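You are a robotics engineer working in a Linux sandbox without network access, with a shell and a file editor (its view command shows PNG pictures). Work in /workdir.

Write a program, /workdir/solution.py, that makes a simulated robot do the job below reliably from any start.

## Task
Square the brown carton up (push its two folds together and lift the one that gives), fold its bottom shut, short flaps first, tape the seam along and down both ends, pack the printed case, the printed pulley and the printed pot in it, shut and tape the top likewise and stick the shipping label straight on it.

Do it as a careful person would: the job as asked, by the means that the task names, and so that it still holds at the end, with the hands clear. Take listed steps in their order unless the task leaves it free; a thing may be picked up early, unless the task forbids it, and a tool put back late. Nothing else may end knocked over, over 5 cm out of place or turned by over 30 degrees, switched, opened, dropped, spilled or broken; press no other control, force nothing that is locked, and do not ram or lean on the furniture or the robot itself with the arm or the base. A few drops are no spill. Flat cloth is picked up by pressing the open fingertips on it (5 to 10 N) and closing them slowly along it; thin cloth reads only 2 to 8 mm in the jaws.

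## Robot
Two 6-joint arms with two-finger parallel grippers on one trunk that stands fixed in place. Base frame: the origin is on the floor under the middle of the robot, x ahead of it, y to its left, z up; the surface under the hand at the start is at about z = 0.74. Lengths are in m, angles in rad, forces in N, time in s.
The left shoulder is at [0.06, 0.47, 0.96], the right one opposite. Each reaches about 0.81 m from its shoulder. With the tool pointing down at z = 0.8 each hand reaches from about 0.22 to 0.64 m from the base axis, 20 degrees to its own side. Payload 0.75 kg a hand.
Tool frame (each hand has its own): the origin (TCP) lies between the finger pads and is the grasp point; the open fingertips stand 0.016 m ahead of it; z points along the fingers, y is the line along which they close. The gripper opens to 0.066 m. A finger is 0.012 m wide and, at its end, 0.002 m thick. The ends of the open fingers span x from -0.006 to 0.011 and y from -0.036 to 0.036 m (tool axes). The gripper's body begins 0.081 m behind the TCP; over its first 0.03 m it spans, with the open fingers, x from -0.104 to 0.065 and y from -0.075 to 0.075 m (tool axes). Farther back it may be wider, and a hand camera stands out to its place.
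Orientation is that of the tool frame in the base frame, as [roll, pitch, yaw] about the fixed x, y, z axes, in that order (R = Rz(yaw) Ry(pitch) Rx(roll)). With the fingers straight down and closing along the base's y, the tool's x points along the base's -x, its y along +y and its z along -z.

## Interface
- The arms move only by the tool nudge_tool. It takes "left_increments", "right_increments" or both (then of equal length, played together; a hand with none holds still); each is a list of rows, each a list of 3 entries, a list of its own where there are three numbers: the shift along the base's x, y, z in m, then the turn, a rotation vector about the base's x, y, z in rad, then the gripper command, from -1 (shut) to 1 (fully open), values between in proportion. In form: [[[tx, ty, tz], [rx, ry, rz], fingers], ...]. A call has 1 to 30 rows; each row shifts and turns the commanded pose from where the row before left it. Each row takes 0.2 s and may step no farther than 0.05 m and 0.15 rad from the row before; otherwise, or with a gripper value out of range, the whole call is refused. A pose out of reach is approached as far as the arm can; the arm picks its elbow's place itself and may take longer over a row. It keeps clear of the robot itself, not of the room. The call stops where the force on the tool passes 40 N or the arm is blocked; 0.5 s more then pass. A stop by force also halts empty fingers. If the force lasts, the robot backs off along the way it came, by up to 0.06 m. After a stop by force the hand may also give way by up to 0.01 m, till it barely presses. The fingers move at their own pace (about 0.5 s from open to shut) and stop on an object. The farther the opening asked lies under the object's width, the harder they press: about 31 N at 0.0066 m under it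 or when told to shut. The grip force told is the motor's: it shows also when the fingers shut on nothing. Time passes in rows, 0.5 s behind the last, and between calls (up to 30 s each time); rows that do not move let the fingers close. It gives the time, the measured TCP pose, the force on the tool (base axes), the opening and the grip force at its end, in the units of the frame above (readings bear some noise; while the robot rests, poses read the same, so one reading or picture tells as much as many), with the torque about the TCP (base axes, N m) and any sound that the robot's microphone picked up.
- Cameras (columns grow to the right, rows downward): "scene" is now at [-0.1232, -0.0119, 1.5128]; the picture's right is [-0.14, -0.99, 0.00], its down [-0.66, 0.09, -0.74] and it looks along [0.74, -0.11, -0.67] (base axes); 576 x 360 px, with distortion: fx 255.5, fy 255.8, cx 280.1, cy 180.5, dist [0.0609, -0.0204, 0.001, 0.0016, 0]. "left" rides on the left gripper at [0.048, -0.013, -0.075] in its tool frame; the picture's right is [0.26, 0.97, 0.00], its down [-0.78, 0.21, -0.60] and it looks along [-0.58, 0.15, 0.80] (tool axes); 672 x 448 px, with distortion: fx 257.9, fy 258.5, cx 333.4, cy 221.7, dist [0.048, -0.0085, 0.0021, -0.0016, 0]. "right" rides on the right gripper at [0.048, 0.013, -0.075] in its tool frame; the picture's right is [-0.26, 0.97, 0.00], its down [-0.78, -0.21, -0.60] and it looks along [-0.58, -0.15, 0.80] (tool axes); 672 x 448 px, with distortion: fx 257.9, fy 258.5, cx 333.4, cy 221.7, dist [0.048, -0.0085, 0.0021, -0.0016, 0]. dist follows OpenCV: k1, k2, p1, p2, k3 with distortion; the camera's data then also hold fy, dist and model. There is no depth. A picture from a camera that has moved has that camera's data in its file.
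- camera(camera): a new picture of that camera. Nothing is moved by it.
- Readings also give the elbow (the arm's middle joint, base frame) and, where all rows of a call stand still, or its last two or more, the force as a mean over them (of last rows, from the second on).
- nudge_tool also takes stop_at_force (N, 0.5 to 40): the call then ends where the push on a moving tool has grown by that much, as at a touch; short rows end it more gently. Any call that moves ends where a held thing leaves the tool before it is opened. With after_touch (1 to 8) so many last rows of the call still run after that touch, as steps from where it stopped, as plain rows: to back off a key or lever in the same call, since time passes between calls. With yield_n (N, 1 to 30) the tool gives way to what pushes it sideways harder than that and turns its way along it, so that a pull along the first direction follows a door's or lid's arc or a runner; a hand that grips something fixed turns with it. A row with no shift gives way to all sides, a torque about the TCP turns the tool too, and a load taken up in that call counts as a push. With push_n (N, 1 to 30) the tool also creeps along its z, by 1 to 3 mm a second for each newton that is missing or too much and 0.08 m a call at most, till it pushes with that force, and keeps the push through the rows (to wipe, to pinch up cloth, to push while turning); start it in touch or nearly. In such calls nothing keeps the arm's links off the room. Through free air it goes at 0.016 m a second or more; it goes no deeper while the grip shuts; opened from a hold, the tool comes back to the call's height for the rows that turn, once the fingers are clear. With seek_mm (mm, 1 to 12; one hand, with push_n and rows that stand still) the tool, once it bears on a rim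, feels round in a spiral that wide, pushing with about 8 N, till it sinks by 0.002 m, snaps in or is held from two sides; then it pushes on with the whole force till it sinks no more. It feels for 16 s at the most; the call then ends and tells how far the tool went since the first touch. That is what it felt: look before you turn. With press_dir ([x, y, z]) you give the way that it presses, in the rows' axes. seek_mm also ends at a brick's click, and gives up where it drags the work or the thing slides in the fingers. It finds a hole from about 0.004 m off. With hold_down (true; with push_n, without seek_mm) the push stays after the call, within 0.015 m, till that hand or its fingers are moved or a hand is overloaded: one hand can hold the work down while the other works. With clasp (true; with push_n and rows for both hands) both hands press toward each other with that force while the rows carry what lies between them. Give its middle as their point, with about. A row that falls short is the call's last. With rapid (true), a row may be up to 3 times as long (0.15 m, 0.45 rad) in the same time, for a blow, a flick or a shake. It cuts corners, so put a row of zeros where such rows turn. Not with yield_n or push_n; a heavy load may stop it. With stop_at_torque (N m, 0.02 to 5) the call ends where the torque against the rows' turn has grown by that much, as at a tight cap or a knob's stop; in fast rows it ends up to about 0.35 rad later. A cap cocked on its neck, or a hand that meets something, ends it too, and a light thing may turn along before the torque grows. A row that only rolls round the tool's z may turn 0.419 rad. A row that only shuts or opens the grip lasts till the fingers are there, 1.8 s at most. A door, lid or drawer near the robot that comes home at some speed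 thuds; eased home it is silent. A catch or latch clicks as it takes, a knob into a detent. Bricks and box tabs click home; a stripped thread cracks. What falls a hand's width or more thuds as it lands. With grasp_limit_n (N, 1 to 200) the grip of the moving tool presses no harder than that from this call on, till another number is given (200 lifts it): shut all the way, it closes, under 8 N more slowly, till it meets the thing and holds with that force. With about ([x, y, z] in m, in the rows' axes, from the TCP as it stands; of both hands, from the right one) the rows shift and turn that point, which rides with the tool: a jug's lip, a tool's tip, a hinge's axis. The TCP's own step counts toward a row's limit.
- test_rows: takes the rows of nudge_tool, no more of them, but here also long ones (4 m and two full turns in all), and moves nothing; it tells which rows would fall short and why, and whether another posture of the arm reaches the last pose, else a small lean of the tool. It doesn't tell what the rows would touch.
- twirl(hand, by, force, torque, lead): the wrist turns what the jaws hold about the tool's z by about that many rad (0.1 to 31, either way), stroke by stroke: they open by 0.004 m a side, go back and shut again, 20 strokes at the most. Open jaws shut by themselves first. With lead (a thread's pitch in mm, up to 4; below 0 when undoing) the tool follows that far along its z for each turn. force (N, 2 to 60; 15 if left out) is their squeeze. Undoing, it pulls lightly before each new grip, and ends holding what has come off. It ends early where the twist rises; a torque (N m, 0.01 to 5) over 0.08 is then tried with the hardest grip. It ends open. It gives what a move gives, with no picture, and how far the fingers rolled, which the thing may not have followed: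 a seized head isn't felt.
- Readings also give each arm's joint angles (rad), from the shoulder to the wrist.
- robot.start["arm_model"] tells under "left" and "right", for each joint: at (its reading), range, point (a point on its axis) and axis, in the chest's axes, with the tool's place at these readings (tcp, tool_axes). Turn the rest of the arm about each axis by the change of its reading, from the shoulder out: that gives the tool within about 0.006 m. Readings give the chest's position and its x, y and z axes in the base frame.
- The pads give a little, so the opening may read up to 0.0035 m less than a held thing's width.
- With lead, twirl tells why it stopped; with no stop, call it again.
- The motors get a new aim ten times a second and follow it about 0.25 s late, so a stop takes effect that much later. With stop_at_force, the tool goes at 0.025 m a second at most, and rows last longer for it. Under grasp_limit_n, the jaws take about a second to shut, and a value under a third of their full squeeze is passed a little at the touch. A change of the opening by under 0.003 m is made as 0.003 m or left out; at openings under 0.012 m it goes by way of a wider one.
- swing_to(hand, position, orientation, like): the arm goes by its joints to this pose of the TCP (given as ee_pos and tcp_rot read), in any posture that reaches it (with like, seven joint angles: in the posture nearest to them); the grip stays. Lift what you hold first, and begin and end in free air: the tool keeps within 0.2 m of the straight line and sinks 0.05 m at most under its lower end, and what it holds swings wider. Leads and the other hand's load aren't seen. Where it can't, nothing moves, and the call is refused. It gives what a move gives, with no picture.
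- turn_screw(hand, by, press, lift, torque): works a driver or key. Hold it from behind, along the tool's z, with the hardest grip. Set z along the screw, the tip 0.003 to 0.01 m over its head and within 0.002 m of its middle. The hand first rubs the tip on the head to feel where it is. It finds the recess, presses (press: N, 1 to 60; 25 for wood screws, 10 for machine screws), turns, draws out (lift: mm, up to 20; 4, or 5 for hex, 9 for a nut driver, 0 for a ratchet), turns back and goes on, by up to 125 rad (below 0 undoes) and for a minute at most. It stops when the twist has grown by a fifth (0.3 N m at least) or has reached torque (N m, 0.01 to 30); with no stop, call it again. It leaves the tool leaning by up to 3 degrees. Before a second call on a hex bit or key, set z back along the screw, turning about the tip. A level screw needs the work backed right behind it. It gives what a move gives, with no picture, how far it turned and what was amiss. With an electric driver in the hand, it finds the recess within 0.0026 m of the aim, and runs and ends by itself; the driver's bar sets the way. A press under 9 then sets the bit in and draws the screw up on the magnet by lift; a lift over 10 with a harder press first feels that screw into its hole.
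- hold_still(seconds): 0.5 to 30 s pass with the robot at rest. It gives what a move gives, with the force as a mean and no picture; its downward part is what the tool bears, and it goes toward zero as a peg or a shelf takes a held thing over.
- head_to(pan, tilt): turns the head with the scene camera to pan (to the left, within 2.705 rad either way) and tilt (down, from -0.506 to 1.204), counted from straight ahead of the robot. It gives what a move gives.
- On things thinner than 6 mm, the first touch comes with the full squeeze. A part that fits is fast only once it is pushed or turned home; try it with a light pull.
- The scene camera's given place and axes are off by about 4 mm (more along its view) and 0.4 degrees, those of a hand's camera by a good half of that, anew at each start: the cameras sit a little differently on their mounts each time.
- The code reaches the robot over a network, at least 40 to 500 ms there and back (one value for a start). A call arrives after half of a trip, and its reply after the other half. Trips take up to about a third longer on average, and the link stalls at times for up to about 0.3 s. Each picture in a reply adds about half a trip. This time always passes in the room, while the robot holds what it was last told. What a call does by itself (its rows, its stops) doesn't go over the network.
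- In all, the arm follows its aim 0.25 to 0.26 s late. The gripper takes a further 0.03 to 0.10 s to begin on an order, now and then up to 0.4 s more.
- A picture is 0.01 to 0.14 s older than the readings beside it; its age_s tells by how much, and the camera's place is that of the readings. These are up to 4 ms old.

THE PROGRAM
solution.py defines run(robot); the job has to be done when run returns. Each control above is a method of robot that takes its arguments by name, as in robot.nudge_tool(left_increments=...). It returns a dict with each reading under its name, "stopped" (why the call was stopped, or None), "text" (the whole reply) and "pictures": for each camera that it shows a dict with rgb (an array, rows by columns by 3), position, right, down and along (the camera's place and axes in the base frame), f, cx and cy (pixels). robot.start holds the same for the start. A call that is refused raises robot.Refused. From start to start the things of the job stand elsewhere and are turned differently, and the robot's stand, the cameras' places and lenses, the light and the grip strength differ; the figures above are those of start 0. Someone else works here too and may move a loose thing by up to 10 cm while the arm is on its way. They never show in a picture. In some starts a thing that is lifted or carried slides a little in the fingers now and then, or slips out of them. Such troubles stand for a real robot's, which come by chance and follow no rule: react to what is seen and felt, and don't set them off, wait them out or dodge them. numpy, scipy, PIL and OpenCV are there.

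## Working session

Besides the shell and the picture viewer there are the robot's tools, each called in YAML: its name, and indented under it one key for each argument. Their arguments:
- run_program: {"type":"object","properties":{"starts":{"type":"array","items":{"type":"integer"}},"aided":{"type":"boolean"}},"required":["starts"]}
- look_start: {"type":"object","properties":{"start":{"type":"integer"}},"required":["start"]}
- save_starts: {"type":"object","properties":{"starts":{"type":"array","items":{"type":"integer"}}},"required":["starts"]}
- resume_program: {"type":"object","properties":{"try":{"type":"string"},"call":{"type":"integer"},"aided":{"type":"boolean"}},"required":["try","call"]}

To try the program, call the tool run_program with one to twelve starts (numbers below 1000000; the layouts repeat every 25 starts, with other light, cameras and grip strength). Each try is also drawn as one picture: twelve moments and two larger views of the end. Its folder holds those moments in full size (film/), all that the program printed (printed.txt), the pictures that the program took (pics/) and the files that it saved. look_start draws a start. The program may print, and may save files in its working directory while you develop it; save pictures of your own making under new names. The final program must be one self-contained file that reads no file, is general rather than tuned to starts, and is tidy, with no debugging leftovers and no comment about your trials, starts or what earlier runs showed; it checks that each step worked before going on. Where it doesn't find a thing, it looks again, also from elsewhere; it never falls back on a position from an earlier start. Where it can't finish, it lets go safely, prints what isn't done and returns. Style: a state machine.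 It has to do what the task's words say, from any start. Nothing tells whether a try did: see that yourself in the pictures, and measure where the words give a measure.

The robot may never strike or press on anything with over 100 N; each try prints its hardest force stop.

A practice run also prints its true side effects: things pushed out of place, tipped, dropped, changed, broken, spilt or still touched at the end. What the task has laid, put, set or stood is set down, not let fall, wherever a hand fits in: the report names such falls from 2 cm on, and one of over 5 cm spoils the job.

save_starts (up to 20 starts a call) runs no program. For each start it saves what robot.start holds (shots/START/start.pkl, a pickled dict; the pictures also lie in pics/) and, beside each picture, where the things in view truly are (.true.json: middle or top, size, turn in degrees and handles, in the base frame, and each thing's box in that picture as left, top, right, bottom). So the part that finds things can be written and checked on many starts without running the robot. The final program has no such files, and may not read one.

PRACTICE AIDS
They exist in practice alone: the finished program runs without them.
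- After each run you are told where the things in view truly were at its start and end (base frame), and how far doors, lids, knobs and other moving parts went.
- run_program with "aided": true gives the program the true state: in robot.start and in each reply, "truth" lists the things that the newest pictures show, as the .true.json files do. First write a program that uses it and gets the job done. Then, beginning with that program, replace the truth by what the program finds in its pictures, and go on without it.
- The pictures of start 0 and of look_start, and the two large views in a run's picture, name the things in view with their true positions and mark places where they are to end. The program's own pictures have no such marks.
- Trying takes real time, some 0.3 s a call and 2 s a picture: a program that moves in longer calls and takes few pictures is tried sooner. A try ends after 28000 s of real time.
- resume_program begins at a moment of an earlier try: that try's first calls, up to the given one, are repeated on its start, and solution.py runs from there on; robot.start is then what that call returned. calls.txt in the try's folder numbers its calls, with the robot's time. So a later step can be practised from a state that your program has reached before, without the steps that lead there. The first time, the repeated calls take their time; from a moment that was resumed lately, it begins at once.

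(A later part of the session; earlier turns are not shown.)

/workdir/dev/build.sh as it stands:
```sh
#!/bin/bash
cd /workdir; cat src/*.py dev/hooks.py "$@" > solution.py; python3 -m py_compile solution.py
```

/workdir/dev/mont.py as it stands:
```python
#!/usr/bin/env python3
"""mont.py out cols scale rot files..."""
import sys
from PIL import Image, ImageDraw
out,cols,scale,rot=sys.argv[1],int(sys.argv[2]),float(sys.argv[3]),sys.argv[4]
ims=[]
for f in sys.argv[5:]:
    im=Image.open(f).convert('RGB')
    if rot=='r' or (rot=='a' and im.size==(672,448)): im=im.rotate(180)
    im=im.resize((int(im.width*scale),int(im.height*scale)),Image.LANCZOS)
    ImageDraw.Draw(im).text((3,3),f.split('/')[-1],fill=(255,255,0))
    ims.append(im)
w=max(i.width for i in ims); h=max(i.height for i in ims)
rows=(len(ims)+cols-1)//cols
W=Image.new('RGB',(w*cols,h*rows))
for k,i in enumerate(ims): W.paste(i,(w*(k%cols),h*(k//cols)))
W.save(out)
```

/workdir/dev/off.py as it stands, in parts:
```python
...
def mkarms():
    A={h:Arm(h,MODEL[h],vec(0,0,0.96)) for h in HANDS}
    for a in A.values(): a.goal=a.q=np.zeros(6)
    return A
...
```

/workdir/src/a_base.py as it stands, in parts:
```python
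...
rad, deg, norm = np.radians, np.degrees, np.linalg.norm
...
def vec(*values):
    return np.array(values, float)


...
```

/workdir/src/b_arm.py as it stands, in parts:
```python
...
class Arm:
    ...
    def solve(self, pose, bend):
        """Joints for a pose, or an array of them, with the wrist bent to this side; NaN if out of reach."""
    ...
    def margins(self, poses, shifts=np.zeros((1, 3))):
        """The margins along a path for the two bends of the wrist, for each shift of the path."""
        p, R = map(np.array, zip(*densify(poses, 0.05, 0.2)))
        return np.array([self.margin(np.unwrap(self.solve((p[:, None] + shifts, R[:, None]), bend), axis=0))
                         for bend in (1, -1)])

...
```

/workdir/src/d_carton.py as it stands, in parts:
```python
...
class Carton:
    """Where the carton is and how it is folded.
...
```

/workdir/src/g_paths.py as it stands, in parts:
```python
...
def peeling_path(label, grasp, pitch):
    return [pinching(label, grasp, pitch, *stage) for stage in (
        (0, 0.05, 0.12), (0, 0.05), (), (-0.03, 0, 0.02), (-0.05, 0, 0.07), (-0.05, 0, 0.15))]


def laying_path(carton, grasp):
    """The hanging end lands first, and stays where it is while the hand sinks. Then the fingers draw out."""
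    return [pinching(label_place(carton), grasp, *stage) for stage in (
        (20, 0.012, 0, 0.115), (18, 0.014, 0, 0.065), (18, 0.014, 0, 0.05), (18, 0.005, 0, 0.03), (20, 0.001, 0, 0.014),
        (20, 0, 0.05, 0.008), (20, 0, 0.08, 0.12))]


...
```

resume_program:
  try: "runs/096_start20"
  call: 402
  aided: true

```text
start 20: the program crashed; ended at 727 s after 13 calls; force stops 0; side effects: pc label is still touched; picture: runs/100_start20/film.png
truly, at the start (base frame, m): brown carton middle [0.434, -0.011, 0.742], turned -108.0 degrees; printed case middle [0.376, 0.247, 0.763], turned -36.0 degrees; brown carton inside top [0.392, 0.003, 0.818], turned -108.0 degrees; printed pulley middle [0.439, 0.317, 0.764], turned -42.0 degrees; printed pot middle [0.502, 0.388, 0.769], turned -42.0 degrees; shipping label middle [0.613, -0.273, 0.815], turned -68.0 degrees; red tape gun middle [0.444, -0.451, 0.769], turned 0.0 degrees; parts board middle [0.439, 0.317, 0.744], turned -42.0 degrees; brown carton left bottom flap middle [0.364, 0.049, 0.748], turned to 0.0 degrees (shut 90.0, open 0.0); brown carton front bottom flap middle [0.35, 0.016, 0.742], turned to 0.0 degrees (shut 90.0, open 0.0); brown carton left wall middle [0.445, 0.022, 0.748], turned to 2.0 degrees (shut 90.0, open 0.0); brown carton left top flap middle [0.526, -0.004, 0.748], turned to 0.0 degrees (shut 90.0, open 0.0); brown carton front top flap middle [0.519, -0.038, 0.742], turned to 0.0 degrees (shut 90.0, open 0.0); brown carton back bottom flap middle [0.304, -0.126, 0.751], turned to 0.0 degrees (shut 90.0, open 0.0)
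truly, at the end (base frame, m): brown carton middle [0.398, -0.13, 0.792], turned 147.0 degrees; printed pot middle [0.464, 0.362, 0.769], turned -77.0 degrees; shipping label middle [0.553, -0.297, 0.938], turned -68.0 degrees; brown carton back top flap middle [0.456, -0.03, 0.843], turned to 90.4 degrees (shut 90.0, open 0.0); brown carton right top flap middle [0.376, -0.023, 0.836], turned to 94.7 degrees (shut 90.0, open 0.0); brown carton back wall middle [0.477, 0.002, 0.792], turned to 92.2 degrees (shut 90.0, open 0.0); brown carton front top flap middle [0.418, -0.098, 0.843], turned to 90.4 degrees (shut 90.0, open 0.0); brown carton left top flap middle [0.498, -0.105, 0.836], turned to 94.5 degrees (shut 90.0, open 0.0); brown carton right wall middle [0.343, -0.003, 0.792], turned to 87.8 degrees (shut 90.0, open 0.0); brown carton left wall middle [0.531, -0.125, 0.792], turned to 87.8 degrees (shut 90.0, open 0.0); label feeder middle [0.636, -0.263, 0.777], turned -68.0 degrees; red tape gun middle [0.451, -0.441, 0.769], turned 10.0 degrees; leaflet middle [0.798, 0.069, 0.873], turned -106.0 degrees; parts board middle [0.439, 0.317, 0.744], turned -42.0 degrees
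truly, parts that move: brown carton left bottom flap turns from 90 (shut) to 0 (open) degrees: 0 at the start, 0 to 0 on the way, 0 at the end; brown carton front bottom flap turns from 90 (shut) to 0 (open) degrees: 0 at the start, 0 to 0 on the way, 0 at the end; brown carton left wall turns from 90 (shut) to 0 (open) degrees: 2 at the start, 2 to 87.8 on the way, 87.8 at the end; brown carton left top flap turns from 90 (shut) to 0 (open) degrees: 0 at the start, 0 to 94.5 on the way, 94.5 at the end; brown carton front top flap turns from 90 (shut) to 0 (open) degrees: 0 at the start, 0 to 90.4 on the way, 90.4 at the end; brown carton back bottom flap turns from 90 (shut) to 0 (open) degrees: 0 at the start, 0 to 0 on the way, 0 at the end; brown carton back top flap turns from 90 (shut) to 0 (open) degrees: 90.4 at the start, 90.4 to 90.4 on the way, 90.4 at the end; brown carton back wall turns from 90 (shut) to 0 (open) degrees: 92.2 at the start, 92.2 to 92.2 on the way, 92.2 at the end
#403 see C[439 -67]y-34s90 0.417 
(array([ 0.617, -0.279,  0.815]), np.float64(0.36651914291880916))
[1.] [1.]
  L 412 True [261 -69 -23] 56 0 [0.815, 0.835] []
  L 414 True [241 -97 -18] 56 12 [0.815, 0.844] []
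Traceback (most recent call last):
  File "solution.py", line 1848, in run
    b.move(right=lay[0]); b.move(right=lay[1],step=0.015); b.settle('right'); b.picture('left'); lab(j); b.picture('right'); b.picture('scene')
    ~~~~~~^^^^^^^^^^^^^^
  File "solution.py", line 286, in move
    raise Failed("the %s arm cannot follow its path" % h)
<run_path>.Failed: the right arm cannot follow its path
```

```bash
cd /workdir; cat > /tmp/t.py <<'EOF'
exec(open('/workdir/dev/off.py').read())
A=mkarms(); a=A['right']; print(a.limits.T)
c=Carton((0.439,-0.067),rad(-34),1,90,((90,90),(90,90))); lab=(vec(0.617,-0.279,0.815),0.366)
for ask in (20,35):
 for roll in (1,-1):
  g=ask,roll; P=peeling_path(lab,g,33); L=laying_path(c,g)
  print(g,a.margins(P).ravel(),a.margins(L).ravel(),a.margins(P+L).ravel())
  for pose in (P[2],P[-1],L[0],L[4]): print('   ',a.solve(pose,-1),a.solve(pose,1))
EOF
OMP_NUM_THREADS=1 python3 /tmp/t.py
```

```text
[[-3.05 -1.82  0.03 -3.05 -1.83 -3.05]
 [ 3.05  1.22  3.11  3.05  2.2   3.05]]
(20, 1) [0.49 0.02] [0.48 0.3 ] [-2.01  0.02]
    [ 0.11  0.61  1.92 -1.11 -0.63  2.42] [ 0.11  0.61  1.92  2.03  0.63 -0.72]
    [ 0.08  0.14  2.05 -1.63 -0.59  3.03] [ 0.08  0.14  2.05  1.51  0.59 -0.11]
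    [ 1.28  0.52  1.6   1.82 -1.35  0.64] [ 1.28  0.52  1.6  -1.32  1.35 -2.5 ]
    [ 1.31  0.74  1.61  1.78 -1.32  0.87] [ 1.31  0.74  1.61 -1.36  1.32 -2.27]
(20, -1) [0.02 0.47] [0.46 0.29] [-2.01  0.15]
    [ 0.13  0.6   1.94 -1.08 -0.63 -0.73] [0.13 0.6  1.94 2.06 0.63 2.41]
    [ 0.09  0.12  2.07 -1.62 -0.57 -0.11] [0.09 0.12 2.07 1.52 0.57 3.03]
    [ 1.29  0.55  1.56  1.83 -1.36 -2.52] [ 1.29  0.55  1.56 -1.32  1.36  0.62]
    [ 1.31  0.76  1.57  1.79 -1.32 -2.3 ] [ 1.31  0.76  1.57 -1.35  1.32  0.84]
(35, 1) [ 0.5  -0.01] [0.58 0.54] [-1.81 -0.01]
    [ 0.01  0.72  1.75 -1.47 -0.89  2.69] [ 0.01  0.72  1.75  1.67  0.89 -0.46]
    [-0.03  0.27  1.92 -1.73 -0.94  3.05] [-0.03  0.27  1.92  1.41  0.94 -0.09]
    [ 1.26  0.4   1.86  1.57 -1.12  0.84] [ 1.26  0.4   1.86 -1.57  1.12 -2.3 ]
    [ 1.29  0.65  1.86  1.48 -1.15  1.12] [ 1.29  0.65  1.86 -1.66  1.15 -2.02]
(35, -1) [-0.01  0.52] [0.56 0.53] [-1.82  0.29]
    [ 0.02  0.7   1.78 -1.46 -0.89 -0.47] [0.02 0.7  1.78 1.69 0.89 2.67]
    [-0.02  0.25  1.94 -1.72 -0.93 -0.09] [-0.02  0.25  1.94  1.42  0.93  3.05]
    [ 1.27  0.41  1.83  1.59 -1.12 -2.32] [ 1.27  0.41  1.83 -1.55  1.12  0.82]
    [ 1.29  0.66  1.83  1.49 -1.15 -2.05] [ 1.29  0.66  1.83 -1.65  1.15  1.09]
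```

```bash
cd /workdir; sed -i 's/b.move(right=lay\[0\]); b.move(right=lay\[1\]/b.go(right=lay); b.move(right=lay[1]/' /tmp/x.py; sed -i 's/(20, 0.012, 0, 0.115)/(20, 0.012, 0, 0.13)/; s/(-0.05, 0, 0.15))\]/(-0.05, 0, 0.17))]/' src/g_paths.py; dev/build.sh /tmp/x.py
```

```text
(no output)
```

resume_program:
  try: "runs/096_start20"
  call: 402
  aided: true

```text
start 20: the program ran to its end; ended at 767 s after 41 calls; force stops 0; side effects: none; picture: runs/101_start20/film.png
truly, at the start (base frame, m): brown carton middle [0.434, -0.011, 0.742], turned -108.0 degrees; printed case middle [0.376, 0.247, 0.763], turned -36.0 degrees; brown carton inside top [0.392, 0.003, 0.818], turned -108.0 degrees; printed pulley middle [0.439, 0.317, 0.764], turned -42.0 degrees; printed pot middle [0.502, 0.388, 0.769], turned -42.0 degrees; shipping label middle [0.613, -0.273, 0.815], turned -68.0 degrees; red tape gun middle [0.444, -0.451, 0.769], turned 0.0 degrees; parts board middle [0.439, 0.317, 0.744], turned -42.0 degrees; brown carton left bottom flap middle [0.364, 0.049, 0.748], turned to 0.0 degrees (shut 90.0, open 0.0); brown carton front bottom flap middle [0.35, 0.016, 0.742], turned to 0.0 degrees (shut 90.0, open 0.0); brown carton left wall middle [0.445, 0.022, 0.748], turned to 2.0 degrees (shut 90.0, open 0.0); brown carton left top flap middle [0.526, -0.004, 0.748], turned to 0.0 degrees (shut 90.0, open 0.0); brown carton front top flap middle [0.519, -0.038, 0.742], turned to 0.0 degrees (shut 90.0, open 0.0); brown carton back bottom flap middle [0.304, -0.126, 0.751], turned to 0.0 degrees (shut 90.0, open 0.0)
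truly, at the end (base frame, m): brown carton middle [0.397, -0.13, 0.792], turned 147.0 degrees; printed pot middle [0.464, 0.362, 0.769], turned -77.0 degrees; shipping label middle [0.406, -0.084, 0.845], turned -125.0 degrees; brown carton back top flap middle [0.455, -0.03, 0.843], turned to 90.4 degrees (shut 90.0, open 0.0); brown carton right top flap middle [0.375, -0.022, 0.836], turned to 94.7 degrees (shut 90.0, open 0.0); brown carton front top flap middle [0.418, -0.098, 0.843], turned to 90.4 degrees (shut 90.0, open 0.0); brown carton back wall middle [0.476, 0.002, 0.792], turned to 92.2 degrees (shut 90.0, open 0.0); brown carton right wall middle [0.343, -0.003, 0.792], turned to 87.8 degrees (shut 90.0, open 0.0); brown carton left wall middle [0.53, -0.125, 0.792], turned to 87.8 degrees (shut 90.0, open 0.0); label feeder middle [0.638, -0.262, 0.777], turned -68.0 degrees; leaflet middle [0.798, 0.069, 0.873], turned -106.0 degrees; parts board middle [0.439, 0.317, 0.744], turned -42.0 degrees; red tape gun middle [0.451, -0.441, 0.769], turned 10.0 degrees
truly, parts that move: brown carton left bottom flap turns from 90 (shut) to 0 (open) degrees: 0 at the start, 0 to 0 on the way, 0 at the end; brown carton front bottom flap turns from 90 (shut) to 0 (open) degrees: 0 at the start, 0 to 0 on the way, 0 at the end; brown carton left wall turns from 90 (shut) to 0 (open) degrees: 2 at the start, 2 to 87.8 on the way, 87.8 at the end; brown carton left top flap turns from 90 (shut) to 0 (open) degrees: 0 at the start, 0 to 94.5 on the way, 94.5 at the end; brown carton front top flap turns from 90 (shut) to 0 (open) degrees: 0 at the start, 0 to 90.4 on the way, 90.4 at the end; brown carton back bottom flap turns from 90 (shut) to 0 (open) degrees: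 0 at the start, 0 to 0 on the way, 0 at the end; brown carton back top flap turns from 90 (shut) to 0 (open) degrees: 90.4 at the start, 90.4 to 90.4 on the way, 90.4 at the end; brown carton back wall turns from 90 (shut) to 0 (open) degrees: 92.2 at the start, 92.2 to 92.2 on the way, 92.2 at the end
#403 see C[439 -67]y-34s90 0.417 
(array([ 0.617, -0.279,  0.815]), np.float64(0.36651914291880916))
[1.] [1.]
  L 412 True [263 -67 -23] 55 0 [0.815, 0.835] []
  L 414 True [245 -97 -20] 55 8 [0.815, 0.841] []
  L 423 True [ -7 -34  43] -1 33 [0.862, 0.919] []
== #425 t=747 x
  L 427 True [ -6 -33  28] -1 33 [0.848, 0.904] []
  L 429 True [-12 -34  16] -1 21 [0.844, 0.883] []
  L 431 True [-15 -33   8] -1 12 [0.844, 0.868] []
  L 434 True [-15 -33   8] -1 13 [0.844, 0.867] []
#434 dab l:lag[1 2 2] F[ 3 -2 13] r:lag[ 0  3 -1] F[ 0 -6  2]  T:[436 -64 792] y147 s88 u_z0.00 v_z1.00 T?/95/90/90
== #434 t=757 x
  L 436 True [-15 -33   6] -1 0 [0.844, 0.865] []
  L 438 True [-17 -33  -3] -1 0 [0.844, 0.845] []
  L 441 True [-17 -33  -3] -1 0 [0.844, 0.845] []
== #443 t=766 x
```

```bash
cd /workdir/runs/101_start20; python3 ../../dev/mont.py /tmp/a.png 3 0.7 a 423_l.png 429_l.png 434_l.png 436_l.png 441_l.png 443_s.png
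```

```text
(no output)
```

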